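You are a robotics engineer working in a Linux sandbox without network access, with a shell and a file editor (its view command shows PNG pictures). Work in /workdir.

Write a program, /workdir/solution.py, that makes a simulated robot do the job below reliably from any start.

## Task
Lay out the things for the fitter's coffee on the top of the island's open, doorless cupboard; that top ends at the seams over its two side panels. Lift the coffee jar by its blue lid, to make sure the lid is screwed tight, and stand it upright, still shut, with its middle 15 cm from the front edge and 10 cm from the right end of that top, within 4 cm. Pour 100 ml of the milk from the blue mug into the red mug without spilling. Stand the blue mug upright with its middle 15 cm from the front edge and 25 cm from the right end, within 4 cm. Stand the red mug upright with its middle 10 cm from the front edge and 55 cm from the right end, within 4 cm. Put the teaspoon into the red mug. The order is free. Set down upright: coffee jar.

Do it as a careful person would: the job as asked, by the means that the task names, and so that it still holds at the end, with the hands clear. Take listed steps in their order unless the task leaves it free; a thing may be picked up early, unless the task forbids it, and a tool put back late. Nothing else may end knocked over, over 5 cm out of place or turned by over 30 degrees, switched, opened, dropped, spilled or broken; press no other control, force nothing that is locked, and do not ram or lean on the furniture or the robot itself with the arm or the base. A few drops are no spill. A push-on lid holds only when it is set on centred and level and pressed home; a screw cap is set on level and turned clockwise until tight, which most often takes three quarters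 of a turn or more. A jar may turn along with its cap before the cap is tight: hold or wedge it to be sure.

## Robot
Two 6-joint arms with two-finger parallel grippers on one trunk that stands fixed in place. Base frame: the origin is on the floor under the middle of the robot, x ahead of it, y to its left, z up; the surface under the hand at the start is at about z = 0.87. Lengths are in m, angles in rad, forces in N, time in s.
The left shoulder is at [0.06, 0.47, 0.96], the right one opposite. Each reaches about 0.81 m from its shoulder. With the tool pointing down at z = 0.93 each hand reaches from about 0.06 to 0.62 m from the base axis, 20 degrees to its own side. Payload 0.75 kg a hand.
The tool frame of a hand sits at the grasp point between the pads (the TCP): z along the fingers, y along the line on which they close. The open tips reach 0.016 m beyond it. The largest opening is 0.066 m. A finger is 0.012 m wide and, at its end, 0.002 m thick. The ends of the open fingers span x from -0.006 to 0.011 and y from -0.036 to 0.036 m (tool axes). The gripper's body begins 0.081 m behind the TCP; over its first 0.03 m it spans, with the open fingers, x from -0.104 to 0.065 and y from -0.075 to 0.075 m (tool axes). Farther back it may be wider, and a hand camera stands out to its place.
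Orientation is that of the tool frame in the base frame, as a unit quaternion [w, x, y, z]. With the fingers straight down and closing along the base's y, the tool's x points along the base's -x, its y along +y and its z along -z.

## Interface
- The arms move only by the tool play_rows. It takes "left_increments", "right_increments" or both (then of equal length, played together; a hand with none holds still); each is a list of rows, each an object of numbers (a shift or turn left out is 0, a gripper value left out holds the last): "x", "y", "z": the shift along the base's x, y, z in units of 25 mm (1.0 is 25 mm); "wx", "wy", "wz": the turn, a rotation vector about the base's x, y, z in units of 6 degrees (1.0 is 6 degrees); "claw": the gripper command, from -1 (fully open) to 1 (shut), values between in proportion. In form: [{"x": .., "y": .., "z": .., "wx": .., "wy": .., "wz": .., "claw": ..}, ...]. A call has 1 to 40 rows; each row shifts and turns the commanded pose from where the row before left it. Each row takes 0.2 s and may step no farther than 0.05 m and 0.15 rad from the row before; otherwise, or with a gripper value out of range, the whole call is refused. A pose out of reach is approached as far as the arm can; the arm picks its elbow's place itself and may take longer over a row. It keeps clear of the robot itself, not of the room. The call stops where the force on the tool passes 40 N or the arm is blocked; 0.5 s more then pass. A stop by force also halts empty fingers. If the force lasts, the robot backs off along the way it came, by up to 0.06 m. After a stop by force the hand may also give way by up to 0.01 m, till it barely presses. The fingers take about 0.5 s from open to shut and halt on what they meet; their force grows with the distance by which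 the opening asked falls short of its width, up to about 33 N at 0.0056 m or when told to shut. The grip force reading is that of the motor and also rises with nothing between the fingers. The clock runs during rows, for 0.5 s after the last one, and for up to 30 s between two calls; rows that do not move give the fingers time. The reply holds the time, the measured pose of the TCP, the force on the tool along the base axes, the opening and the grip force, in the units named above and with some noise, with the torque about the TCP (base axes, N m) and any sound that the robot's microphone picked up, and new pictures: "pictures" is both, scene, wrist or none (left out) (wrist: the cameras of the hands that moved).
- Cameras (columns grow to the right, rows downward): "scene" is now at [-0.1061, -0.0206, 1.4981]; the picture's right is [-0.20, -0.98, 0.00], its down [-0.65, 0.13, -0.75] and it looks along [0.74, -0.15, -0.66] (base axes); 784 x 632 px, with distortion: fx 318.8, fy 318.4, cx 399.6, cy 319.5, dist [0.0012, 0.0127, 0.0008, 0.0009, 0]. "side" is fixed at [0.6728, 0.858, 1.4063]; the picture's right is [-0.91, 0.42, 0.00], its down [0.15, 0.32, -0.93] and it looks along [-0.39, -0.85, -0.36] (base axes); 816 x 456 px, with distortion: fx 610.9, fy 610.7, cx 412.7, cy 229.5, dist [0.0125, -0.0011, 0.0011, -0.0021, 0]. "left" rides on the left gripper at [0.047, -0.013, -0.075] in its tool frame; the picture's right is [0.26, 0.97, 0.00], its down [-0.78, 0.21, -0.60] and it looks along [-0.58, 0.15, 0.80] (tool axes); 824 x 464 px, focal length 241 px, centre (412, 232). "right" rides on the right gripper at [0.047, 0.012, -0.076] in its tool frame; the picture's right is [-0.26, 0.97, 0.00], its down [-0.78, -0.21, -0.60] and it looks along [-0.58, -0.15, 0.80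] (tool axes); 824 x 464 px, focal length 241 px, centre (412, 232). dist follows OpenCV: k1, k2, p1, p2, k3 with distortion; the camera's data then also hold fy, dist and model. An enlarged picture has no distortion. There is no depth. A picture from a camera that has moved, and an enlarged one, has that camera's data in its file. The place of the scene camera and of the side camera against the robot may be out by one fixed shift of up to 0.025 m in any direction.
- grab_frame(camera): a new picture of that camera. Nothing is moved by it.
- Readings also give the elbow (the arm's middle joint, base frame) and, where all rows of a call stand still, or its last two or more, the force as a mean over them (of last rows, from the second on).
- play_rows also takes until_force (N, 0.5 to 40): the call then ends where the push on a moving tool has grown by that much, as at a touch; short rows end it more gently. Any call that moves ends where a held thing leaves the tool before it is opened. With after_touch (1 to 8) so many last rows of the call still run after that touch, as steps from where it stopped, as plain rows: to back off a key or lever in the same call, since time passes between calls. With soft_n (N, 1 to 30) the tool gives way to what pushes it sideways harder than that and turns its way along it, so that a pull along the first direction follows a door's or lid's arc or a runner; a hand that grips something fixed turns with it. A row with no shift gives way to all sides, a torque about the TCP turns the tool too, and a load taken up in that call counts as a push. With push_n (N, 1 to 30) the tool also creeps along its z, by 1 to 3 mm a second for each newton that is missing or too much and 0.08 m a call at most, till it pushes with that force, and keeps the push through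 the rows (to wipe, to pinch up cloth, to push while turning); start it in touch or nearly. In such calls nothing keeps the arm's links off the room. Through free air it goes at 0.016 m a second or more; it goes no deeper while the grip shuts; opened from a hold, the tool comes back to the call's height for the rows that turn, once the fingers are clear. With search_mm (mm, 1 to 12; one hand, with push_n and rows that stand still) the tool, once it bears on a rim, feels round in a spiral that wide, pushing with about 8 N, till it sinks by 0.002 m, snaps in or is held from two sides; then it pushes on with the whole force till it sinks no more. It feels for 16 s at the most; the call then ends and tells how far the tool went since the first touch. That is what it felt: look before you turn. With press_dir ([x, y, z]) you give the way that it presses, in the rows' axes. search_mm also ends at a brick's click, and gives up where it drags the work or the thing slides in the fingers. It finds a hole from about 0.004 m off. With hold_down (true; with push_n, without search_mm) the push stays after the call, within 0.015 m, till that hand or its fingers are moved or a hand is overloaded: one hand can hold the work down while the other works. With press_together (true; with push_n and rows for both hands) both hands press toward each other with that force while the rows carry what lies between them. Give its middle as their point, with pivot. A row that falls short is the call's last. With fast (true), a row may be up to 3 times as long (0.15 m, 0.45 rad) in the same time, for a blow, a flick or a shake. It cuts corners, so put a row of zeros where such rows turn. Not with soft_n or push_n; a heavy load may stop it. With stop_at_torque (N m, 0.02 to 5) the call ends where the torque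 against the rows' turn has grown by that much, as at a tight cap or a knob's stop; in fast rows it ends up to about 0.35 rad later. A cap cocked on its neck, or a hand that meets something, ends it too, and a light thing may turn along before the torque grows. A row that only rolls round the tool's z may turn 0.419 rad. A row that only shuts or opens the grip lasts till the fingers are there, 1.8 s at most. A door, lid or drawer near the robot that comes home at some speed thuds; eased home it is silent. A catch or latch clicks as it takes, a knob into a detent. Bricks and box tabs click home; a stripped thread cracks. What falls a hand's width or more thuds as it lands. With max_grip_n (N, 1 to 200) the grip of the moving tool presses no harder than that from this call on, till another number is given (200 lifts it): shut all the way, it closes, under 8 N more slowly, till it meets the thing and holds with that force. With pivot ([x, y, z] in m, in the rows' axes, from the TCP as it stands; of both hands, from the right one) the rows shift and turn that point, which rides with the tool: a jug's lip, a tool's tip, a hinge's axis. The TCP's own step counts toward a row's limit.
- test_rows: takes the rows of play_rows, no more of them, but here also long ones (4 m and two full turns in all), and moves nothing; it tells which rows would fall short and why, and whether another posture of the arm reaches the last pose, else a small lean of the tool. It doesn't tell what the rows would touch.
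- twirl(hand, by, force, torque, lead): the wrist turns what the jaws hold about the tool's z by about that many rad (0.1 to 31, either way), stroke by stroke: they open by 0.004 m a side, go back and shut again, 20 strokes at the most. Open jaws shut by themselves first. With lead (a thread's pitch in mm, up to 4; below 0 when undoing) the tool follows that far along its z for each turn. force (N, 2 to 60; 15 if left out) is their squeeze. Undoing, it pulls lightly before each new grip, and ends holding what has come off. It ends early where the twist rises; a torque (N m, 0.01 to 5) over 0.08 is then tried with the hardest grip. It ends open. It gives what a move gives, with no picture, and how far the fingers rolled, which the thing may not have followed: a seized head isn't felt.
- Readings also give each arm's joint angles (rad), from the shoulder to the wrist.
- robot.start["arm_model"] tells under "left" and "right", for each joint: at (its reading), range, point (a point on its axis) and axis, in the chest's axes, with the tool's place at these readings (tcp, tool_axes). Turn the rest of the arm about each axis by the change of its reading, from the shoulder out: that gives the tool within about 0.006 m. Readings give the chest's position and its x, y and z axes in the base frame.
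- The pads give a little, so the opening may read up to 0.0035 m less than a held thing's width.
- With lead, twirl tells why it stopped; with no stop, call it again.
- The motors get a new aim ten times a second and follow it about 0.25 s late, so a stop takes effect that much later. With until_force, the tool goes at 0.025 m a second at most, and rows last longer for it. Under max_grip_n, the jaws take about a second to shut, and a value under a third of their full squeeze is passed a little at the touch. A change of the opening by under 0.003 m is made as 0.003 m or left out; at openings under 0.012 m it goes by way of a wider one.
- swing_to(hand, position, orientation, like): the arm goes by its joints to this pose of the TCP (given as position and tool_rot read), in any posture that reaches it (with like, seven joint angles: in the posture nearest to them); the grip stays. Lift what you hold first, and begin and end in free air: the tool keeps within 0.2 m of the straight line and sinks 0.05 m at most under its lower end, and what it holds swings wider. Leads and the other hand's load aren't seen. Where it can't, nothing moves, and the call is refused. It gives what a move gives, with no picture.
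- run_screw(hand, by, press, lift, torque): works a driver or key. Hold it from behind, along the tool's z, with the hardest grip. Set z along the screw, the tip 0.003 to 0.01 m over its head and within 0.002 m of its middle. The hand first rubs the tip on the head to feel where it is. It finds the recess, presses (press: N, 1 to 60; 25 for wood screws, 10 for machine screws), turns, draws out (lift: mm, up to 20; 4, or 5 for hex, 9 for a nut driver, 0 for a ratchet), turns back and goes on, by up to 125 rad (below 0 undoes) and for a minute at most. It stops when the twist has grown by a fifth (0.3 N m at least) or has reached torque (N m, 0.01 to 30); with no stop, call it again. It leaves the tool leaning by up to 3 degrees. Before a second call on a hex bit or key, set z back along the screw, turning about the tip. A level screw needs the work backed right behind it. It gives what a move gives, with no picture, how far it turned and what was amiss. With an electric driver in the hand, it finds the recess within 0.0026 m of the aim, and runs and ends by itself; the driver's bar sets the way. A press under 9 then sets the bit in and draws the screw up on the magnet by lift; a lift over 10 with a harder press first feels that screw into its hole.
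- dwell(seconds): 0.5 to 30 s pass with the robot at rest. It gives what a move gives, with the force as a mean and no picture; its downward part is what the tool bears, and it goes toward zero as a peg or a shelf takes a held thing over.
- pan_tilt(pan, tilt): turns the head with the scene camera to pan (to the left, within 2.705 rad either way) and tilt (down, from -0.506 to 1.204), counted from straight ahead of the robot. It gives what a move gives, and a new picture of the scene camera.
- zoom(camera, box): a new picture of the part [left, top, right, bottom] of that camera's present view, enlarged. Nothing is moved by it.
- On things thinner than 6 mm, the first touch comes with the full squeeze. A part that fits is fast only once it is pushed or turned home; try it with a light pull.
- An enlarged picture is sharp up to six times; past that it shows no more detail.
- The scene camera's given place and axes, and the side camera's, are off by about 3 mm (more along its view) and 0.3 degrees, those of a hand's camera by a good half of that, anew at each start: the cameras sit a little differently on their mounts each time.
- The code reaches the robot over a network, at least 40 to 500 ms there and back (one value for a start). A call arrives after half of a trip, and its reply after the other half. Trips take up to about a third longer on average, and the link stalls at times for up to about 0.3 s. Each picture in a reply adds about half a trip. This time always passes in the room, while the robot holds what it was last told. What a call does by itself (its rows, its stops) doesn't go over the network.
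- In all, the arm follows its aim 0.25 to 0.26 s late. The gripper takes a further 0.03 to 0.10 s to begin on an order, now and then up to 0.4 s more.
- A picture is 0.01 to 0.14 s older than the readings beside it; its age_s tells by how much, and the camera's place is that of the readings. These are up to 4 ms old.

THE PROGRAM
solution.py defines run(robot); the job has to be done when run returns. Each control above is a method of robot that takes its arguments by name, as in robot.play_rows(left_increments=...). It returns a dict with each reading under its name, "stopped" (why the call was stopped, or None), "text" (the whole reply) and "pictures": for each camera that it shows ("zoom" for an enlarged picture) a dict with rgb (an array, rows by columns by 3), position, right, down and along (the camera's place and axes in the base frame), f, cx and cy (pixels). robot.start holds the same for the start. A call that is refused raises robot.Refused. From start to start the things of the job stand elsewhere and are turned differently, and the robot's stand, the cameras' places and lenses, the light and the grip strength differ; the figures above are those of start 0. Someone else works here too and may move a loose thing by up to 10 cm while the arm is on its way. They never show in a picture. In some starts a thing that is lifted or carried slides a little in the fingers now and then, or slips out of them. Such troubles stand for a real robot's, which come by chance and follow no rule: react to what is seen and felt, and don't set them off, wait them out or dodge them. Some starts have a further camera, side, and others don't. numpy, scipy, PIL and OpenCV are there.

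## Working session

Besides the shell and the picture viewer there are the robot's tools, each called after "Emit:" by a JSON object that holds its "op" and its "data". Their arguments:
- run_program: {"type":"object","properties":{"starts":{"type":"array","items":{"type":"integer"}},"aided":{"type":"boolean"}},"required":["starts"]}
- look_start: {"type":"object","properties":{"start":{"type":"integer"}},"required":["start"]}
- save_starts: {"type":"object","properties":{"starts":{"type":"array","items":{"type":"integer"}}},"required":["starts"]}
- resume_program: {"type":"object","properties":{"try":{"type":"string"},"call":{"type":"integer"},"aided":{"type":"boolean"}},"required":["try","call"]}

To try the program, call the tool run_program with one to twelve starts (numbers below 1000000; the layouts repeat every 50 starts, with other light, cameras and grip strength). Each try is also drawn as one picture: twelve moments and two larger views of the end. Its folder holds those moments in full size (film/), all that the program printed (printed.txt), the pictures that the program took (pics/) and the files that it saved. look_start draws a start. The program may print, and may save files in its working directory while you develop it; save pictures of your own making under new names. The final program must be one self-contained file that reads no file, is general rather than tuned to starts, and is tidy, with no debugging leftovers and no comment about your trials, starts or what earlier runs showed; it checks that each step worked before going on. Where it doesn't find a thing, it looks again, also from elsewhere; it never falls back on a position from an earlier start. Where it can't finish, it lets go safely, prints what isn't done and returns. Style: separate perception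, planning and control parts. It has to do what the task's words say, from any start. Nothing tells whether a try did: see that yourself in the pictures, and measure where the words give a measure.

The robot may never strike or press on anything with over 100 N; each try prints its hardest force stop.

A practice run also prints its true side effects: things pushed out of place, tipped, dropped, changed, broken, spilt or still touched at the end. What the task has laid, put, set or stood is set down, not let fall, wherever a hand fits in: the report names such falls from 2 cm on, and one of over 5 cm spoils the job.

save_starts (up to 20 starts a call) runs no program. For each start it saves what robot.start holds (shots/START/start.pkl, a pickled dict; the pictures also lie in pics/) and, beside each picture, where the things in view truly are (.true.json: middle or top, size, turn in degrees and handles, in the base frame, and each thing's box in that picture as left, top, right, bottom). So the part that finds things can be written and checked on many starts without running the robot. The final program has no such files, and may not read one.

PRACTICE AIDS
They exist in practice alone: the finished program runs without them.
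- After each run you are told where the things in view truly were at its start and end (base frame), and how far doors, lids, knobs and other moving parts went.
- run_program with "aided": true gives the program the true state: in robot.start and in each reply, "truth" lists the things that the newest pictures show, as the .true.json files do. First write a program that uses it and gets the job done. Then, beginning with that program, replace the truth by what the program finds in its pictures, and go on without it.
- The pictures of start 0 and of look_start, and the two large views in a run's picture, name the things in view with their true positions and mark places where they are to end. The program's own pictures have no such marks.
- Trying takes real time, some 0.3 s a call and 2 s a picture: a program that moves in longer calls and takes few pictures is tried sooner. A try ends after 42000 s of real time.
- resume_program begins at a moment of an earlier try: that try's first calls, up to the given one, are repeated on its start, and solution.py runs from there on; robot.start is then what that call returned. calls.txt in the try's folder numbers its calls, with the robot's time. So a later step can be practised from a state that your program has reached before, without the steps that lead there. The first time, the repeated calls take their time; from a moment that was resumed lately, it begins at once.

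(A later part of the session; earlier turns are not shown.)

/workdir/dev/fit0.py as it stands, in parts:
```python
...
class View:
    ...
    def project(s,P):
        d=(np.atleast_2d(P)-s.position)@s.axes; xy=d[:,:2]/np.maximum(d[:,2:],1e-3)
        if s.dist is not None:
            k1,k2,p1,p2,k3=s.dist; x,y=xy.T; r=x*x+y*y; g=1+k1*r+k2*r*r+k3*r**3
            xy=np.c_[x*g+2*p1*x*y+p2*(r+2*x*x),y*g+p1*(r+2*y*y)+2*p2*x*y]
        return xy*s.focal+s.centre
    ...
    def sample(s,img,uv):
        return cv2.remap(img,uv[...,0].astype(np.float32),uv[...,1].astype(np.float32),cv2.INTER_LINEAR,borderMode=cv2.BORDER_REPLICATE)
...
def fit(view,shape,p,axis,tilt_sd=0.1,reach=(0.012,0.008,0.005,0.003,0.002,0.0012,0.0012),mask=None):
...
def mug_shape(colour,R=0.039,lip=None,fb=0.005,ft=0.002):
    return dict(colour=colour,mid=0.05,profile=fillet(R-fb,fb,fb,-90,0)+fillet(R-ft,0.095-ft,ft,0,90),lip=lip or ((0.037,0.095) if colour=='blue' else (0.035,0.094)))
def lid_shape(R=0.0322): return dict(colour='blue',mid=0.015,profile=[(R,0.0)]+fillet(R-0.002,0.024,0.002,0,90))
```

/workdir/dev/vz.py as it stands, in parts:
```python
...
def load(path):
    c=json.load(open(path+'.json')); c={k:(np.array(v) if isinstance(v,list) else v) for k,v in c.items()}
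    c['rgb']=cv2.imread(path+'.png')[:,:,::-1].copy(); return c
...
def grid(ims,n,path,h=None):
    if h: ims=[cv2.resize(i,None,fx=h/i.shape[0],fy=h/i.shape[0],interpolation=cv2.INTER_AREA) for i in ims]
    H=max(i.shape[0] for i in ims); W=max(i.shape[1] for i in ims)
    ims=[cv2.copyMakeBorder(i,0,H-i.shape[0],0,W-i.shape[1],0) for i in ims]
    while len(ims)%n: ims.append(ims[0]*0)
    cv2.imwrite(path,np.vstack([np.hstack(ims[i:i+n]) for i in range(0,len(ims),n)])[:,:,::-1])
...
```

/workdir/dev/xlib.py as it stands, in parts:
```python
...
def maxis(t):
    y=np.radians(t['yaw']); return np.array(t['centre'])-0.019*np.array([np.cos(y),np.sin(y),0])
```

```bash
cd /workdir; ls; ls dev; ls runs
```

```text
dev
m0.png
m1.png
pics
runs
shots
solution.py
start0
tab.py
v.png
v2.png
ctl0.py
e1.py
e2.py
e3.py
e4.py
e5.py
e6.py
e7.py
e8.py
fit0.py
kin0.py
showpour.py
t.py
t_finger.py
vz.py
xlib.py
002_start0
003_start0
004_start2
005_start2
006_start2
007_start4
008_start4
009_start4
010_start0
010_start1
010_start10
010_start3
010_start5
010_start6
010_start7
010_start9
```

```bash
cd /workdir; cat dev/xlib.py dev/kin0.py dev/fit0.py dev/ctl0.py dev/e8.py dev/vz.py
```

```text
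import numpy as np, pickle, json, math
from scipy.spatial.transform import Rotation as Rot
np.set_printoptions(precision=4,suppress=True,linewidth=200)
def q2R(q): return Rot.from_quat([q[1],q[2],q[3],q[0]]).as_matrix()
def rv(v): return Rot.from_rotvec(np.array(v,float)).as_matrix()
DOWN=np.diag([-1.,1,-1])
class X:
    def __init__(s,robot):
        s.r=robot; s.last=robot.start; s.log=[]
        s.cmd={h:s.pose(h) for h in('left','right')}
    def pose(s,h): return np.array(s.last[h+'_position']),q2R(s.last[h+'_tool_rot'])
    def rows(s,h,p,R,v=0.02,w=0.1):
        p0,R0=s.cmd[h]; d=np.array(p)-p0; r=Rot.from_matrix(R@R0.T).as_rotvec()
        n=max(1,int(math.ceil(max(np.linalg.norm(d)/v,np.linalg.norm(r)/w))))
        return [dict(zip(('x','y','z','wx','wy','wz'),map(float,np.r_[d/n/0.025,r/n/np.radians(6)]))) for _ in range(n)]
    def move(s,h,p,R=None,v=0.02,w=0.1,claw=None,quiet=False,**k):
        if R is None: R=s.cmd[h][1]
        rows=s.rows(h,p,R,v,w)
        if claw is not None: rows[0]['claw']=claw
        for i in range(0,len(rows),40):
            s.last=s.r.play_rows(**{h+'_increments':rows[i:i+40]},**k)
        s.cmd[h]=(np.array(p,float),R)
        if not quiet: s.say(h)
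        return s.last
    def say(s,h):
        pm,Rm=s.pose(h); p,R=s.cmd[h]; L=s.last
        print(f"t={L['clock']} {h} cmd",p,'err mm',np.round((pm-p)*1e3,1),'deg',np.round(np.degrees(Rot.from_matrix(Rm@R.T).as_rotvec()),1),'F',L[h+'_force'],'M',L[h+'_moment'],'w',L[h+'_grip_width'],L[h+'_finger_force'],'stop',L['stopped'])
    def grip(s,h,c,n=4,**k):
        s.last=s.r.play_rows(**{h+'_increments':[{'claw':c}]+[{}]*(n-1)},**k); s.say(h); return s.last
    def keep(s,tag,rep):
        s.log.append((tag,rep)); return rep
    def dump(s,name='log.pkl'): pickle.dump(s.log,open(name,'wb'))
def things(rep):
    return rep['truth'] if isinstance(rep['truth'],list) else rep['truth']['things']
def _proj(c,P):
    d=np.atleast_2d(P)-c['position']; z=d@c['along']
    return np.c_[c['f']*(d@c['right'])/z+c['cx'],c['f']*(d@c['down'])/z+c['cy']]
def zoom_at(robot,cam,pic,P,rad):
    u=_proj(pic,P)[0]; r=pic['f']*rad/((np.array(P)-pic['position'])@pic['along']); H,W=pic['rgb'].shape[:2]
    return robot.zoom(camera=cam,box=[int(max(0,u[0]-r)),int(max(0,u[1]-r)),int(min(W,u[0]+r)),int(min(H,u[1]+r))])
def maxis(t):
    y=np.radians(t['yaw']); return np.array(t['centre'])-0.019*np.array([np.cos(y),np.sin(y),0])
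def _rot(axis,a): return Rot.from_rotvec(np.array(axis)*a).as_matrix()
L1=math.hypot(0.3,0.06); A1=math.atan2(0.06,0.3); L2=0.3; L3=0.2
def sh(h): return np.array([0.06,0.47 if h=='left' else -0.47,0.96])
def Rz(a): return _rot([0,0,1],a)
def Ry(a): return _rot([0,1,0],a)
def Rx(a): return _rot([1,0,0],a)
T0=np.array([[0,0,1],[0,1,0],[-1,0,0.]])  # tool axes at zero
# internal joints: yaw, shoulder, elbow, roll, pitch, twist (all right-handed about z,y,y,x,y,x)
def fk(h,q):
    R=Rz(q[0])@Ry(q[1]); e=sh(h)+R@[0.06,0,0.3]
    R=R@Ry(q[2]-np.pi/2); w=e+R@[L2,0,0]
    R=R@Rx(q[3])@Ry(q[4])@Rx(q[5]); return w+R@[L3,0,0],R@T0
def rd(h,a):
    a=np.array(a)[[0,1,3,4,5,6]]
    return a*([-1,1,1,-1,1,-1] if h=='left' else 1)
def ik(h,p,R,near=None):
    w=np.array(p)-L3*R[:,2]-sh(h); q0=math.atan2(w[1],w[0]); r=math.hypot(w[0],w[1]); d=math.hypot(r,w[2])
    c=(d*d-L1*L1-L2*L2)/(2*L1*L2)
    if c>1: return None
    b=math.acos(c); up=math.atan2(r,w[2])-math.atan2(L2*math.sin(b),L1+L2*math.cos(b))
    q1=up-A1; q2=b+A1
    M=(Rz(q0)@Ry(q1+q2-np.pi/2)).T@R@T0.T
    q4=math.acos(np.clip(M[0,0],-1,1)); q3=math.atan2(M[1,0],-M[2,0]); q5=math.atan2(M[0,1],M[0,2])
    q=np.array([q0,q1,q2,q3,q4,q5])
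    if near is not None:
        alt=q.copy(); alt[4]*=-1; alt[[3,5]]=(alt[[3,5]]+2*np.pi)%(2*np.pi)-np.pi
        if abs(alt-near).sum()<abs(q-near).sum(): q=alt
    return q
def jac(h,q):
    R0=Rz(q[0]); R1=R0@Ry(q[1]); e=sh(h)+R1@[0.06,0,0.3]; R2=R1@Ry(q[2]-np.pi/2); w=e+R2@[L2,0,0]
    R3=R2@Rx(q[3]); R4=R3@Ry(q[4]); p=w+R4@[L3,0,0]
    ax=np.array([[0,0,1],R0[:,1],R0[:,1],R2[:,0],R3[:,1],R4[:,0]]); o=np.array([sh(h),sh(h),e,w,w,w])
    return np.vstack([np.cross(ax,p-o).T,ax.T]),e,w,p,ax,o
import cv2
from scipy import ndimage
def unit(v):
    v=np.asarray(v,float); return v/np.linalg.norm(v,axis=-1,keepdims=True)
def frame_of(axis):
    z=unit(axis); x=unit(np.cross([0,1,0],z) if abs(z[1])<0.9 else np.cross(z,[0,0,1])); return np.c_[x,np.cross(z,x),z]
class View:
    def __init__(s,pic):
        s.rgb=np.asarray(pic['rgb'],np.float32); s.h,s.w=s.rgb.shape[:2]
        s.position=np.array(pic['position'],float)
        u,_,vt=np.linalg.svd(np.c_[pic['right'],pic['down'],pic['along']]); s.axes=u@vt
        s.focal=np.array([pic['f'],pic.get('fy',pic['f'])]); s.centre=np.array([pic['cx'],pic['cy']])-0.5
        s.dist=np.array(pic['dist'],float) if 'dist' in pic else None
    def project(s,P):
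        d=(np.atleast_2d(P)-s.position)@s.axes; xy=d[:,:2]/np.maximum(d[:,2:],1e-3)
        if s.dist is not None:
            k1,k2,p1,p2,k3=s.dist; x,y=xy.T; r=x*x+y*y; g=1+k1*r+k2*r*r+k3*r**3
            xy=np.c_[x*g+2*p1*x*y+p2*(r+2*x*x),y*g+p1*(r+2*y*y)+2*p2*x*y]
        return xy*s.focal+s.centre
    def scale(s,P): return s.focal[0]/max(0.02,(np.asarray(P)-s.position)@s.axes[:,2])
    def sample(s,img,uv):
        return cv2.remap(img,uv[...,0].astype(np.float32),uv[...,1].astype(np.float32),cv2.INTER_LINEAR,borderMode=cv2.BORDER_REPLICATE)
    def tint(s,colour):
        r,g,b=np.moveaxis(cv2.GaussianBlur(s.rgb,(0,0),0.8),2,0); t=r+g+b+40
        return (b-r)/t if colour=='blue' else (r-2*g+b*0.6)/t
def fillet(r,z,rho,a0,a1,n=4): return [(r+rho*np.cos(a),z+rho*np.sin(a)) for a in np.radians(np.linspace(a0,a1,n))]
ANG=np.linspace(0,2*np.pi,96,endpoint=False)
def ring(r,z): return np.c_[r*np.cos(ANG),r*np.sin(ANG),np.full(len(ANG),z)]
def resample(view,P,n):
    uv=view.project(P); P=np.vstack([P,P[:1]]); uv=np.vstack([uv,uv[:1]]); seg=np.diff(uv,axis=0); ln=np.linalg.norm(seg,axis=1)+1e-9; c=np.r_[0,np.cumsum(ln)]
    t=(np.arange(n)+.5)/n*c[-1]; i=np.clip(np.searchsorted(c,t)-1,0,len(ln)-1); f=((t-c[i])/ln[i])[:,None]
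    N=np.c_[seg[i,1],-seg[i,0]]/ln[i,None]; Q=P[i]*(1-f)+P[i+1]*f
    if np.sum(N*(view.project(Q)-uv.mean(0)))<0: N=-N
    return Q,N
def contours(view,shape,p,axis):
    F=frame_of(axis); P=np.vstack([ring(*a) for a in shape['profile']])@F.T+p
    hull=cv2.convexHull(view.project(P).astype(np.float32),returnPoints=False)[:,0]
    Q,N=resample(view,P[hull],160); kind=np.zeros(len(Q),int)
    if 'lip' in shape and (view.position-p)@axis>shape['lip'][1]+0.01:
        Q2,N2=resample(view,ring(*shape['lip'])@F.T+p,80); Q=np.vstack([Q,Q2]); N=np.vstack([N,-N2]); kind=np.r_[kind,np.ones(80,int)]
    return Q,N,kind
def edges(view,tint,Q,N,reach):
    uv=view.project(Q); t=np.arange(-reach-2,reach+2.1,0.5); S=uv[:,None]+t[None,:,None]*N[:,None]
    T=np.array([-N[:,1],N[:,0]]).T[:,None]
    prof=sum(view.sample(tint,S+k*T) for k in(-1.5,0,1.5))/3
    col=sum(view.sample(view.rgb,S+k*T) for k in(-1.5,0,1.5))/3
    g=-ndimage.gaussian_filter1d(prof,2,axis=1,order=1)*2
    w=np.exp(-0.5*(t/(reach*0.8))**2); w[abs(t)>reach]=0
    i=np.argmax(g*w,axis=1); k=np.arange(len(Q)); st=g[k,i]
    m=np.linalg.norm(ndimage.gaussian_filter1d(col,1.5,axis=1,order=1),axis=2)*(abs(t[None]-t[i][:,None])<=1.6)
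    m=np.maximum(m-0.5*m.max(1,keepdims=True),0); off=(m*t).sum(1)/(m.sum(1)+1e-9)
    ok=(st>0.008)&(uv[:,0]>3)&(uv[:,1]>3)&(uv[:,0]<view.w-4)&(uv[:,1]<view.h-4)
    return off,ok*np.clip(st/0.025,0,1)
def fit(view,shape,p,axis,tilt_sd=0.1,reach=(0.012,0.008,0.005,0.003,0.002,0.0012,0.0012),mask=None):
    p=np.array(p,float); axis=unit(axis); a0=axis.copy(); p0=p.copy(); tint=view.tint(shape['colour']); zc=shape['mid']
    for rr in reach:
        Q,N,kind=contours(view,shape,p,axis); c=p+zc*axis; sc=view.scale(c)
        off,w=edges(view,tint,Q,N,max(2.5,rr*sc)); F=frame_of(axis); uv=view.project(Q)
        if mask is not None: w=w*(view.sample(mask,uv[None])[0]<0.5)
        dirs=[np.broadcast_to(e,Q.shape) for e in np.eye(3)]+[np.cross(F[:,k],Q-c) for k in(0,1)]
        J=np.stack([((view.project(Q+1e-5*d)-uv)*N).sum(1)/1e-5 for d in dirs],1)/sc; r=off/sc
        lean=np.cross(a0,axis)@F[:,:2]; prior=np.array([0.03]*3+[tilt_sd]*2)**-2.; x0=-np.r_[p-p0,lean]
        x=np.zeros(5); sig=max(rr*0.2,0.0002)
        for k in range(8):
            e=r-J@x; s_=sig*(1+3*0.5**k); W=w/(1+(e/s_)**2)**2/(4*sig)**2
            x=np.linalg.solve(J.T@(W[:,None]*J)+np.diag(prior),J.T@(W*r)+prior*x0)
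        axis=rv(F[:,:2]@x[3:])@axis; p=c+x[:3]-zc*axis
    e=r-J@x
    return dict(p=p,axis=axis,Q=Q,N=N,off=off,w=w,e=e,kind=kind,good=float(np.mean((abs(e)<0.0006)&(w>0.2))))
def mug_shape(colour,R=0.039,lip=None,fb=0.005,ft=0.002):
    return dict(colour=colour,mid=0.05,profile=fillet(R-fb,fb,fb,-90,0)+fillet(R-ft,0.095-ft,ft,0,90),lip=lip or ((0.037,0.095) if colour=='blue' else (0.035,0.094)))
def lid_shape(R=0.0322): return dict(colour='blue',mid=0.015,profile=[(R,0.0)]+fillet(R-0.002,0.024,0.002,0,90))
def T(p,R=np.eye(3)):
    M=np.eye(4); M[:3,:3]=R; M[:3,3]=p; return M
def sft(M,d): M=M.copy(); M[:3,3]+=d; return M
def ang(A,B): return Rot.from_matrix(B[:3,:3]@A[:3,:3].T).as_rotvec()
def between(A,B,step=0.02,turn=0.1):
    d=B[:3,3]-A[:3,3]; r=ang(A,B); n=max(1,int(np.ceil(max(np.linalg.norm(d)/step,np.linalg.norm(r)/turn))))
    return [T(A[:3,3]+d*k/n,rv(r*k/n)@A[:3,:3]) for k in range(1,n+1)]
FING=np.array([[x,y,z] for z,xs,ys in((0.016,(-0.0017,0.0082),(0.0,0.0021)),(-0.02,(-0.0146,0.015),(0.0035,0.019))) for x in xs for y in ys])
class Arm:
    def __init__(s,robot,h):
        s.r=robot; s.h=h; s.load=0.; s.q=rd(h,robot.start[h+'_joint angles']); s.take(robot.start); lo,hi=s.band(s.q); s.cmd=s.q-(lo+hi)/2
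        v=View(robot.start['pictures'][h]); s.pic=robot.start['pictures'][h]; s.given=np.linalg.inv(s.pose)@T(v.position,v.axes); s.mount=s.given.copy()
    def take(s,L):
        s.L=L; s.pose=T(L[s.h+'_position'],q2R(L[s.h+'_tool_rot'])); q=rd(s.h,L[s.h+'_joint angles']); k=ik(s.h,s.pose[:3,3],s.pose[:3,:3],q); s.q=k if k is not None and abs(k-q).max()<0.02 else q
    def band(s,q):
        J,e,w,p,_,_=jac(s.h,q); r=np.hypot(*(w-sh(s.h))[:2]); g=-J[2]*9.8*s.load/np.array([43,265,227,78,37,10.4])
        lo=np.array([-3,-1,-3,-3,-3,-3.])*1e-3; hi=np.array([3,80*r,16,3,3,3])*1e-3
        return lo+np.minimum(g*1.6,g*0.3),hi+np.maximum(g*1.6,g*0.3)
    def play(s,poses,claw=None,still=0,**k):
        lo,hi=s.band(s.q); e=np.clip(s.q-s.cmd,lo,hi); cmds=[s.q-e]; q=s.q; ref=q.copy(); f=(e-lo)/(hi-lo)
        for P in poses:
            q=ik(s.h,P[:3,3],P[:3,:3],q); d=q-ref; mv=abs(d)>0.001; f=np.where(mv,d<0,f); ref=np.where(mv,q,ref); lo,hi=s.band(q); cmds.append(q-lo-f*(hi-lo))
        C=[T(*fk(s.h,c)) for c in cmds]; rows=[]
        for A,B in zip(C,C[1:]):
            W=[A]+between(A,B,0.048,0.145)
            rows+=[dict(zip(('x','y','z','wx','wy','wz'),map(float,np.r_[(b[:3,3]-a[:3,3])/0.025,ang(a,b)/np.radians(6)]))) for a,b in zip(W,W[1:])]
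        rows+=[{} for _ in range(still)]
        if claw is not None: rows[0]['claw']=claw
        for i in range(0,len(rows),40):
            s.take(s.r.play_rows(**{s.h+'_increments':rows[i:i+40]},**k))
            if s.L['stopped']: break
        s.cmd=cmds[-1]
        if s.L['stopped']: print('STOP',s.L['stopped']); s.cmd=s.q-(lo+hi)/2
    def move(s,P,step=0.02,turn=0.1,tol=None,tag='',**k):
        s.play(between(s.pose,P,step,turn),**k); e0=(s.pose-P)[:3,3]*1e3; n=0
        while tol and n<5 and np.linalg.norm((s.pose-P)[:3,3])>tol and not s.L['stopped']: s.play([P]); n+=1
        L=s.L; h=s.h
        print(f"{L['clock']} {tag} {h[0]} e0",np.round(e0,1),n,np.round((s.pose-P)[:3,3]*1e3,1),np.round(np.degrees(ang(P,s.pose)),1),'F',L[h+'_force'],'w',L[h+'_grip_width'],L[h+'_finger_force'])
    def grip(s,c,**k):
        s.play([],claw=c,still=4,**k); L=s.L; print(L['clock'],'grip',c,L[s.h+'_grip_width'],L[s.h+'_finger_force'],L[s.h+'_force'])
    def look(s,P,rad):
        C=s.pose@s.mount; d=(np.array(P)-C[:3,3])@C[:3,:3]; u=240.7*d[:2]/d[2]+[412,232]; r=240.7*rad/d[2]
        pic=s.r.zoom(camera=s.h,box=[int(max(0,u[0]-r)),int(max(0,u[1]-r)),int(min(824,u[0]+r)),int(min(464,u[1]+r))])['pictures']['zoom']
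        v=View(pic); v.tool=T(v.position,v.axes)@np.linalg.inv(s.given); C=v.tool@s.mount; v.position=C[:3,3]; v.axes=C[:3,:3]; return v
    def calibrate(s,v=None):
        if v is None: v=View(s.pic)
        v.position=s.mount[:3,3].copy(); v.axes=s.mount[:3,:3]; g=v.rgb.mean(2); p0=v.position.copy(); z=v.focal[0]/240.7
        for reach in np.array((14,10,6,4,3,3))*z:
            Q=[];N=[]
            for sg in(-1,1):
                C=(FING+[0,0.0331,0])*[1,sg,1]; uv=v.project(C); hl=cv2.convexHull(uv.astype(np.float32),returnPoints=False)[:,0]
                for i,j in zip(hl,np.roll(hl,-1)):
                    i,j=min(i,j),max(i,j); d=uv[j]-uv[i]; L=np.linalg.norm(d)
                    if i>=4 or L<9*z: continue
                    n=np.array([d[1],-d[0]])/L; n*=np.sign(n@(uv[i]-uv.mean(0)))
                    for f in (np.linspace(0.2,0.8,10) if j<4 else np.linspace(0.06,0.5,10)): Q.append(C[i]*(1-f)+C[j]*f); N.append(n)
            Q,N=np.array(Q),np.array(N); uv=v.project(Q); tt=np.arange(-reach-2,reach+2.1,.5)
            pr=v.sample(g,uv[:,None]+tt[None,:,None]*N[:,None]); d=ndimage.gaussian_filter1d(pr,1.5,axis=1,order=1); d[:,abs(tt)>reach]=0
            i=np.argmax(d/(pr+10),1); m=d*(abs(tt[None]-tt[i][:,None])<=2.1); m=np.maximum(m-.4*m.max(1,keepdims=True),0); off=(m*tt).sum(1)/(m.sum(1)+1e-9); w=np.clip(d.max(1)/8,0,1)
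            J=np.stack([((v.project(Q-1e-5*e)-uv)*N).sum(1)/1e-5 for e in np.eye(3)],1); x=np.zeros(3)
            for k in range(8):
                W=w/(1+((off-J@x)/(reach*0.15*(1+3*.5**k)))**2)**2/z**2; x=np.linalg.solve(J.T@(W[:,None]*J)+np.eye(3)/0.003**2,J.T@(W*off)+(p0-v.position)/0.003**2)
            v.position=v.position+x
        s.mount[:3,3]=v.position; print('mount',(v.position-s.given[:3,3])*1e3,np.median(abs(off-J@x)))
def save(v,name,f=None):
    im=v.rgb.astype(np.uint8).copy()
    if f:
        for a in v.project(f['Q']): cv2.circle(im,tuple(np.round(a).astype(int)),1,(255,255,0),-1)
    cv2.imwrite(name+'.png',im[:,:,::-1])
def truth(L):
    Tt=things(L); o={}
    for t in Tt:
        if t['name'] in('lid','coffee jar','teaspoon'): o[t['name']]=t
    o['mugs']=[t for t in Tt if t['name']=='mug']; return o
def brief(L,n): 
    t=truth(L).get(n); return t and [(k['centre'],k['yaw'],k['tilt']) for k in (t if isinstance(t,list) else [t])]
def run(robot):
    import io,contextlib
    tr=truth(robot.start); top=[t for t in things(robot.start) if 'cupboard' in t['name']][0]['top']; D=dict(truth=tr,top=top)
    blue,red=sorted([maxis(t)-[0,0,0.047] for t in tr['mugs']],key=lambda p:-p[1]); lid=np.array(tr['lid']['centre']); sp=np.array(tr['teaspoon']['centre'])
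    with contextlib.redirect_stdout(io.StringIO()):
        A=Arm(robot,'left'); A.calibrate(); B=Arm(robot,'right'); B.calibrate()
        A.move(T([0.25,0.45,1.15],DOWN),step=0.04); B.move(T([0.25,-0.45,1.15],DOWN),step=0.04)
        P=robot.pan_tilt(pan=-0.1,tilt=0.88)['pictures']['scene']; D['full']=P
        D['over']=robot.zoom(camera='scene',box=[190,160,600,480])['pictures']['zoom']
        for n,p in(('blue',blue+[0,0,.05]),('red',red+[0,0,.05]),('lid',lid-[0,0,0.05])): D[n]=zoom_at(robot,'scene',P,p,0.12)['pictures']['zoom']
        if 'side' in robot.start['pictures']: D['side']=zoom_at(robot,'side',robot.start['pictures']['side'],(blue+red)/2+[0,0,0.05],0.11)['pictures']['zoom']
        def wl(A,n,tgt,off,lean,rad):
            d=tgt-sh(A.h); R=Rz(math.atan2(d[1],d[0])); A.move(T(tgt+R@off,R@Ry(-lean)@DOWN),step=0.03,still=2); v=A.look(tgt,rad); D[n]=dict(v.__dict__,rgb=v.rgb.astype(np.uint8))
        wl(A,'wblue1',blue+[0,0,0.085],[-0.02,0,0.07],0.3,0.065); wl(A,'wblue2',blue+[0,0,0.07],[-0.045,0,0.075],0.3,0.07); wl(A,'wred',red+[0,0,0.08],[-0.045,0,0.075],0.6,0.07)
        A.move(T([0.25,0.45,1.15],DOWN),step=0.04); B.move(T(np.r_[sp[:2],1.15],Ry(-0.2)@DOWN),step=0.04)
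        wl(B,'wspoon',sp,[0,0,0.11],0.1,0.1)
    pickle.dump(D,open('data.pkl','wb'))
import cv2, numpy as np, json, pickle
def load(path):
    c=json.load(open(path+'.json')); c={k:(np.array(v) if isinstance(v,list) else v) for k,v in c.items()}
    c['rgb']=cv2.imread(path+'.png')[:,:,::-1].copy(); return c
def proj(c,P):
    d=np.atleast_2d(P)-c['position']; z=d@c['along']; x=d@c['right']/z; y=d@c['down']/z
    if 'dist' in c:
        k1,k2,p1,p2,k3=c['dist']; r=x*x+y*y; g=1+k1*r+k2*r*r+k3*r**3
        x,y=x*g+2*p1*x*y+p2*(r+2*x*x),y*g+p1*(r+2*y*y)+2*p2*x*y
    return np.c_[c['f']*x+c['cx'],c.get('fy',c['f'])*y+c['cy']]
def circ(c,r,z,n=90):
    a=np.linspace(0,2*np.pi,n); return np.c_[c[0]+r*np.cos(a),c[1]+r*np.sin(a),np.full(n,z)]
def draw(im,uv,col=(0,255,0),s=1):
    cv2.polylines(im,[np.round(((uv+0.5)*s-0.5)*16).astype(np.int32)],False,col,1,cv2.LINE_AA,4)
def axis(t):
    y=np.radians(t['yaw']); return np.array(t['centre'][:2])-0.019*np.array([np.cos(y),np.sin(y)])
def grid(ims,n,path,h=None):
    if h: ims=[cv2.resize(i,None,fx=h/i.shape[0],fy=h/i.shape[0],interpolation=cv2.INTER_AREA) for i in ims]
    H=max(i.shape[0] for i in ims); W=max(i.shape[1] for i in ims)
    ims=[cv2.copyMakeBorder(i,0,H-i.shape[0],0,W-i.shape[1],0) for i in ims]
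    while len(ims)%n: ims.append(ims[0]*0)
    cv2.imwrite(path,np.vstack([np.hstack(ims[i:i+n]) for i in range(0,len(ims),n)])[:,:,::-1])
def plot(series,W=600,H=170,title=''):
    im=np.full((H,W,3),255,np.uint8); xs=np.concatenate([np.asarray(s[0],float) for s in series]); ys=np.concatenate([np.asarray(s[1],float) for s in series])
    x0,x1,y0,y1=xs.min(),xs.max()+1e-9,np.nanmin(ys),np.nanmax(ys)+1e-9
    f=lambda x,y:np.c_[40+(np.asarray(x)-x0)/(x1-x0)*(W-50),H-15-(np.asarray(y)-y0)/(y1-y0)*(H-25)]
    def ticks(a,b,n):
        s=10**np.floor(np.log10((b-a)/n)); s*=[k for k in(1,2,5,10) if (b-a)/(s*k)<=n][0]; return np.arange(np.ceil(a/s)*s,b,s)
    for y in ticks(y0,y1,7):
        v=int(f([x0],[y])[0,1]); cv2.line(im,(40,v),(W,v),(220,220,220)); cv2.putText(im,f'{y:.4g}',(0,v+4),0,0.35,(0,0,0))
    for x in ticks(x0,x1,12):
        v=int(f([x],[y0])[0,0]); cv2.line(im,(v,0),(v,H-15),(230,230,230)); cv2.putText(im,f'{x:.4g}',(v-8,H-3),0,0.35,(0,0,0))
    for s,c in zip(series,[(0,0,255),(255,0,0),(0,150,0),(200,0,200),(0,170,200),(0,0,0)]*5):
        uv=f(s[0],s[1]); uv=uv[np.isfinite(uv).all(1)]
        if len(s)<3: draw(im,uv,c)
        if len(uv)<200 or len(s)>2:
            for u in uv: cv2.circle(im,tuple(u.astype(int)),2,c,-1)
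    cv2.putText(im,title,(45,12),0,0.4,(0,0,0)); return im
```

```bash
cd /workdir; cat dev/e5.py dev/e7.py dev/showpour.py; python3 -c "
import pickle,sys
sys.path.insert(0,'dev')
import vz
ims=[]
for s in (0,1,5,6):
    D=pickle.load(open(f'runs/010_start{s}/data.pkl','rb'))
    ims.append(D['over']['rgb']); print(D['over']['rgb'].shape, D['over']['f'])
vz.grid(ims,2,'v.png')
"
```

```text
def run(robot):
    A=Arm(robot,'right'); A.calibrate(); P=robot.start['pictures']; tr=truth(robot.start)
    lid=np.array(tr['lid']['centre']); d=lid-sh('right'); az=math.atan2(d[1],d[0]); out=np.array([np.cos(az),np.sin(az),0]); r=np.hypot(*d[:2])
    R=Rz(az)@Ry(-max(0.15,(r-0.42)/0.2*0.8))@DOWN; tip=np.array([0.0032,0,0.013])
    at=lambda p:T(p-R@tip,R)
    def see(n):
        nonlocal lid
        v=A.look(lid,0.06); f=fit(v,lid_shape(),lid-[0,0,0.013],[0,0,1],tilt_sd=0.001,reach=(0.012,0.008,0.004)); f=fit(v,lid_shape(),f['p'],[0,0,1],tilt_sd=0.03); lid=f['p']+0.013*f['axis']
        print('lid',lid,np.degrees(f['axis'][:2]),round(f['good'],2),'rel tip mm',np.round(((lid-v.tool[:3,3])@v.tool[:3,:3]-tip)*1e3,1)); save(v,n,f)
    def sc(n):
        L=zoom_at(robot,'side',P['side'],lid-[0,0,0.04],0.11); print('  true',brief(L,'lid'),brief(L,'coffee jar'))
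    A.move(at(lid+[0,0,0.07]),tag='hover'); see('a0')
    A.move(at(lid-0.015*out+[0,0,0.027]),step=0.008,tol=0.001); see('a1')
    A.move(at(lid-0.015*out+[0,0,-0.004]),step=0.005,tol=0.001); see('a2'); sc(0)
    A.move(at(lid-0.008*out+[0,0,-0.004]),step=0.002); see('a3'); sc(0)
    A.move(at(lid+[0,0,-0.004]),step=0.002); see('a4'); sc(0)
    A.grip(1); see('a5'); sc(0)
    A.load=0.5
    A.move(sft(A.pose,[0,0,0.02]),step=0.005,tol=0.001); see('a6'); sc(0)
    print(A.L['text'][-200:])
    A.move(sft(A.pose,[-0.06,-0.06,0.0]),step=0.01,tol=0.001); lid=A.pose[:3,3]+A.pose[:3,:3]@tip; see('a7'); sc(0)
    for k in range(7): A.move(sft(A.pose,[0,0,-0.004]),step=0.002); 
    lid=A.pose[:3,3]+A.pose[:3,:3]@tip; sc(0)
    A.load=0; A.grip(-1); see('a8'); sc(0)
    A.move(sft(A.pose,-0.02*out),step=0.004); sc(0)
    A.move(sft(A.pose,[0,0,0.05]),step=0.01); sc(0)
S_IN=0.055; RATE=2.0; END=68; HOLD=6
def run(robot):
    A=Arm(robot,'left'); A.calibrate(); P=robot.start['pictures']; tr=truth(robot.start)
    blue,red=sorted([maxis(t)-[0,0,0.047] for t in tr['mugs']],key=lambda p:-p[1]); tip=np.array([0.0032,0,0.016])
    import io,contextlib
    def see(n,p,col='blue',axis=[0,0,1]):
        v=A.look(p+0.07*np.array(axis),0.06); f=fit(v,mug_shape(col),p,axis,tilt_sd=0.01,reach=(0.015,0.01,0.006)); f=fit(v,mug_shape(col),f['p'],axis)
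        save(v,n); pickle.dump((v,f),open(n+'.pkl','wb')) if False else None; return f
    def sc(p,cam='scene'):
        L=zoom_at(robot,cam,P[cam],p,0.11); return brief(L,'mugs')[0]
    with contextlib.redirect_stdout(io.StringIO()):
        A.move(T([0.33,0.2,1.12],DOWN))
        R=Rz(np.radians(9))@DOWN
        A.move(T(blue+[0,0,0.15],R)); f=see('a0',blue); blue=f['p']; ax=f['axis']
        fix=Rot.align_vectors([ax],[[0,0,1]])[0].as_matrix(); R=fix@R
        at=lambda depth:T(blue+(0.095-depth)*ax-0.037*R[:,1]-R@tip,R)
        A.move(at(-0.02),claw=0.0)
        A.move(at(0.025),step=0.008,tol=0.002)
        A.grip(1); A.load=0.45
        A.move(sft(A.pose,[0,0,0.11]),step=0.01)
        az=np.radians(30); u=np.array([np.cos(az),np.sin(az),0]); R0=Rz(az-np.pi/2)@DOWN; lip=np.array([0.0032,0.075,-0.008]); spot=red+[0,0,0.095]+(S_IN-0.039)*u
        def pour(th,d=[0,0,0]):
            R=rv(np.cross([0,0,1],u)*np.radians(th))@R0; return T(spot+d+[0,0,0.012+min(0.1,S_IN/np.tan(np.radians(max(th,1))))]-R@lip,R)
        A.move(pour(15,np.array([0,0,0.0])-0.04*u),step=0.01,turn=0.06)
        A.move(pour(35,[0,0,0.0]),step=0.01,turn=0.04)
        A.move(pour(45),step=0.005,turn=0.03,tol=0.002)
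    print(sc(spot,'side'))
    A.play([pour(th) for th in np.arange(45+RATE,END+0.01,RATE)]); print(A.L['clock'],sc(spot,'side'))
    for k in range(HOLD): print(sc(spot,'side'))
    A.play([pour(th) for th in np.arange(END-5,34,-5)]); print(A.L['clock'],sc(spot,'side'))
    with contextlib.redirect_stdout(io.StringIO()):
        A.move(pour(0,np.array([0,0,0.0])-0.04*u),step=0.01,turn=0.06)
        A.move(at(0.025-0.11),step=0.01,turn=0.06)
        A.move(at(0.025),step=0.005,tol=0.002); A.load=0; A.grip(0.0); sc(red)
        A.move(at(-0.05),step=0.01,claw=0); A.grip(-1)
        R=Rz(-0.7)@Ry(-0.2)@DOWN
        A.move(T(blue+[0,0,0.16],R)); see('c0',blue); A.move(T(red+[0,0,0.16],R)); see('c1',red,'red')
exec(open('dev/vz.py').read())
import glob
d=sorted(glob.glob('runs/*'))[-1]+'/'
z=[cv2.imread(p)[:,:,::-1] for p in sorted(glob.glob(d+'pics/*zoom.png'))]; sc=[i[:,74:710] for i in z if i.shape[0]==636]; sd=[i[:,180:633] for i in z if i.shape[0]==453]
w=lambda n:cv2.imread(d+n+'.png')[:,180:644,::-1]
grid([sd[1],sd[3],sd[-2],sd[-1],sc[-1],w('a0'),w('c0'),w('c1')],4,'v.png',h=420)
(636, 784, 3) 611.2
(636, 784, 3) 713.2
(636, 784, 3) 565.2
(636, 784, 3) 676.3
```

View /workdir/v.png

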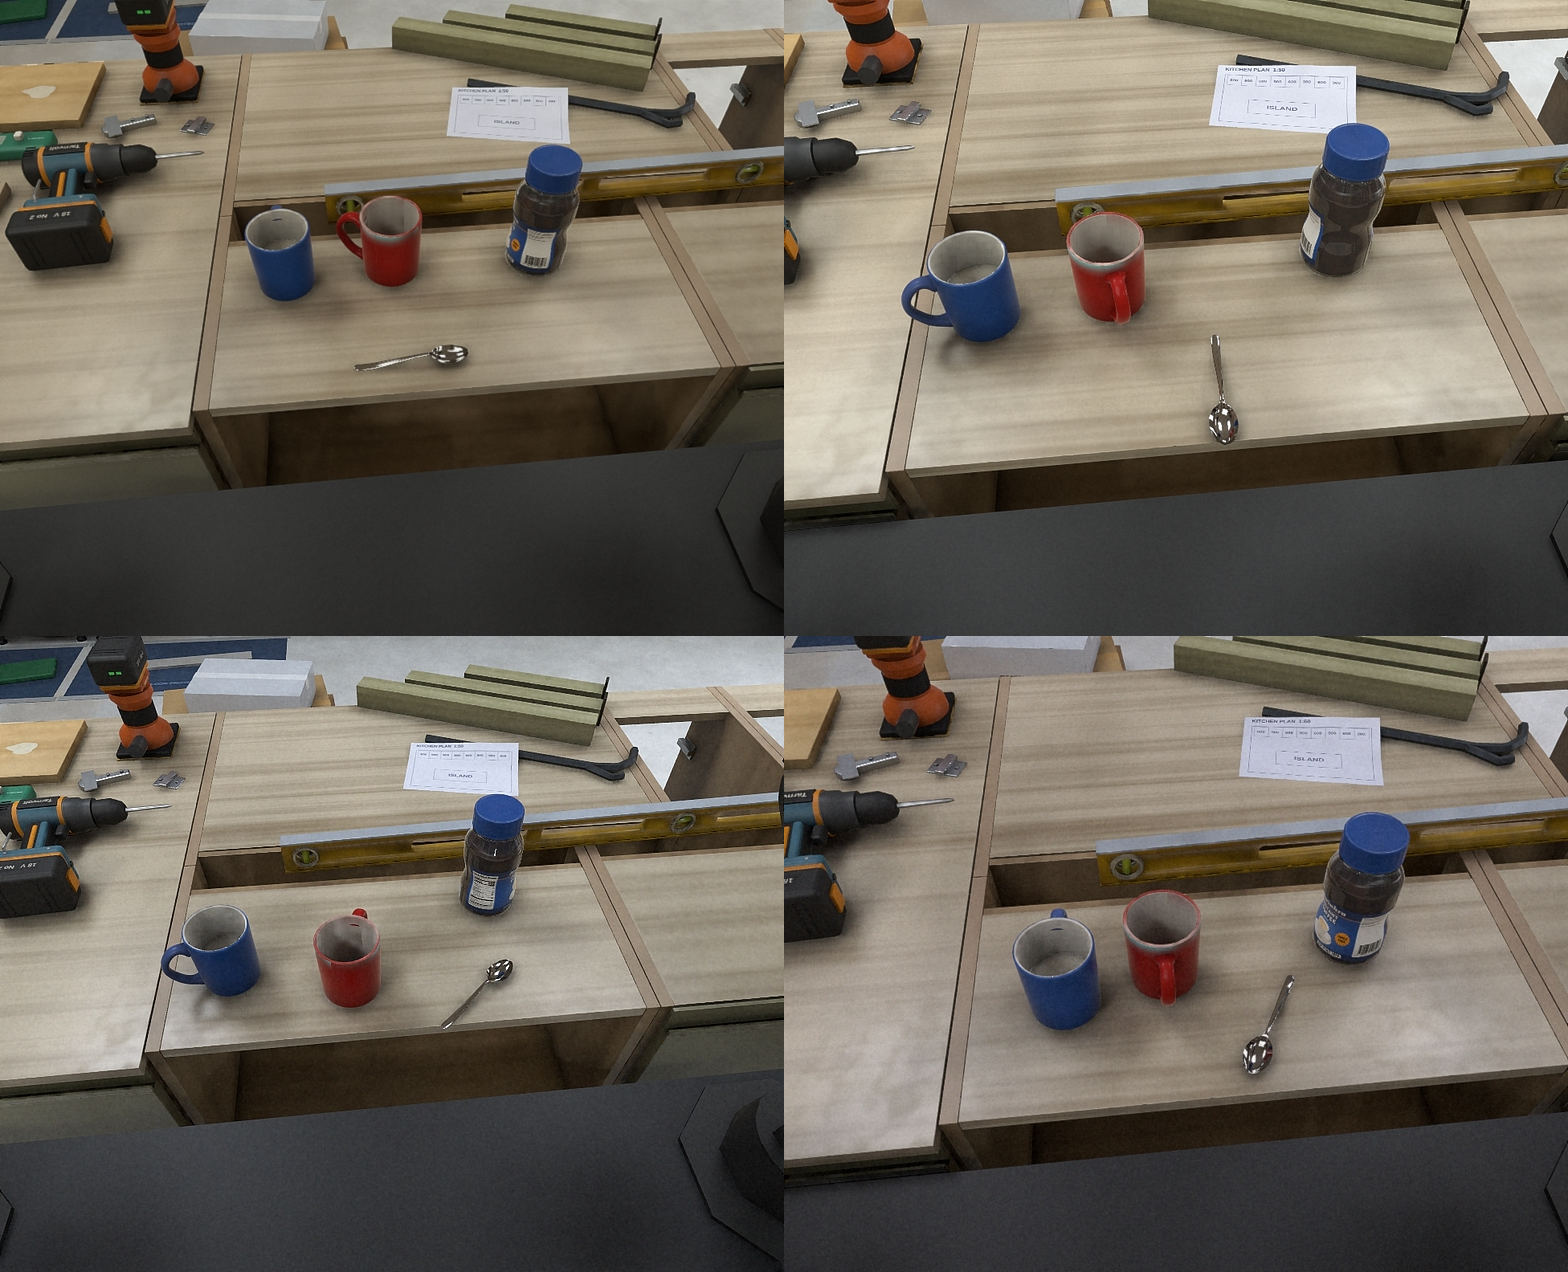

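```bash
cd /workdir; cat > dev/t.py <<'E'
exec(open('dev/xlib.py').read()); exec(open('dev/kin0.py').read()); exec(open('dev/fit0.py').read()); exec(open('dev/vz.py').read())
ims=[]
for s in (0,1,5,6,7,9,10):
    D=pickle.load(open(f'runs/010_start{s}/data.pkl','rb')); tr=D['truth']
    blue,red=sorted([maxis(t)-[0,0,0.047] for t in tr['mugs']],key=lambda p:-p[1])
    out=[]
    for n,p,shp in (('blue',blue,mug_shape('blue')),('red',red,mug_shape('red')),('lid',np.array(tr['lid']['centre'])-[0,0,0.013],lid_shape())):
        v=View(D[n]); f=fit(v,shp,p+[0.017,-0.005,0.008],[0,0,1],tilt_sd=0.001,reach=(0.015,0.012,0.008,0.004)); f=fit(v,shp,f['p'],[0,0,1],tilt_sd=0.005)
        out.append(np.round((f['p']-p)*1e3,1))
    print(s,D['top'],*out)
    v=View(D['full']); v.position=v.position-out[0]*1e-3
    c=D['top']; xs=np.arange(c[0]+0.22,c[0]-0.22,-0.001); ys=np.arange(c[1]+0.42,c[1]-0.42,-0.001); Y,Xx=np.meshgrid(ys,xs)
    uv=v.project(np.stack([Xx,Y,0*Y+0.87],-1).reshape(-1,3)).reshape(*Y.shape,2); im=v.sample(v.rgb,uv).astype(np.uint8)
    for a in((90,0),(750,0)): cv2.line(im,(a[0],0),(a[0],60),(0,255,0)); cv2.line(im,(a[0],380),(a[0],440),(0,255,0))
    for b in(70,370): cv2.line(im,(0,b),(60,b),(0,255,0)); cv2.line(im,(400,b),(440,b),(0,255,0))
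    ims.append(im)
grid(ims[:4],2,'v.png')
E
python3 dev/t.py
```

```text
0 [0.4, -0.125, 0.87] [13.4 -7.   2.4] [12.  -7.1  3.2] [11.6 -8.4  0.8]
1 [0.35, -0.075, 0.87] [17.8 -7.8 -0.2] [15.3 -9.5  1.4] [16.8 -9.4 -1.8]
5 [0.4, -0.075, 0.87] [17.1 -2.6 19.7] [ 1.  15.7  7.8] [-0.1 16.1  6.2]
6 [0.35, -0.125, 0.87] [-15.7  -2.8  10.2] [19.  -7.4  7.5] [ 26.9 -23.6  -2.6]
7 [0.45, -0.075, 0.87] [-11.7 -13.8   9.9] [-14.1 -14.4  12.4] [-12.4 -15.3  10.7]
9 [0.35, -0.125, 0.87] [17.4  3.3 -0.1] [20.5  2.8  0.8] [19.2  3.8  2.4]
10 [0.4, -0.125, 0.87] [20.8 -4.4  5.4] [17.  -5.1  7. ] [17.7 -4.   5.6]
```

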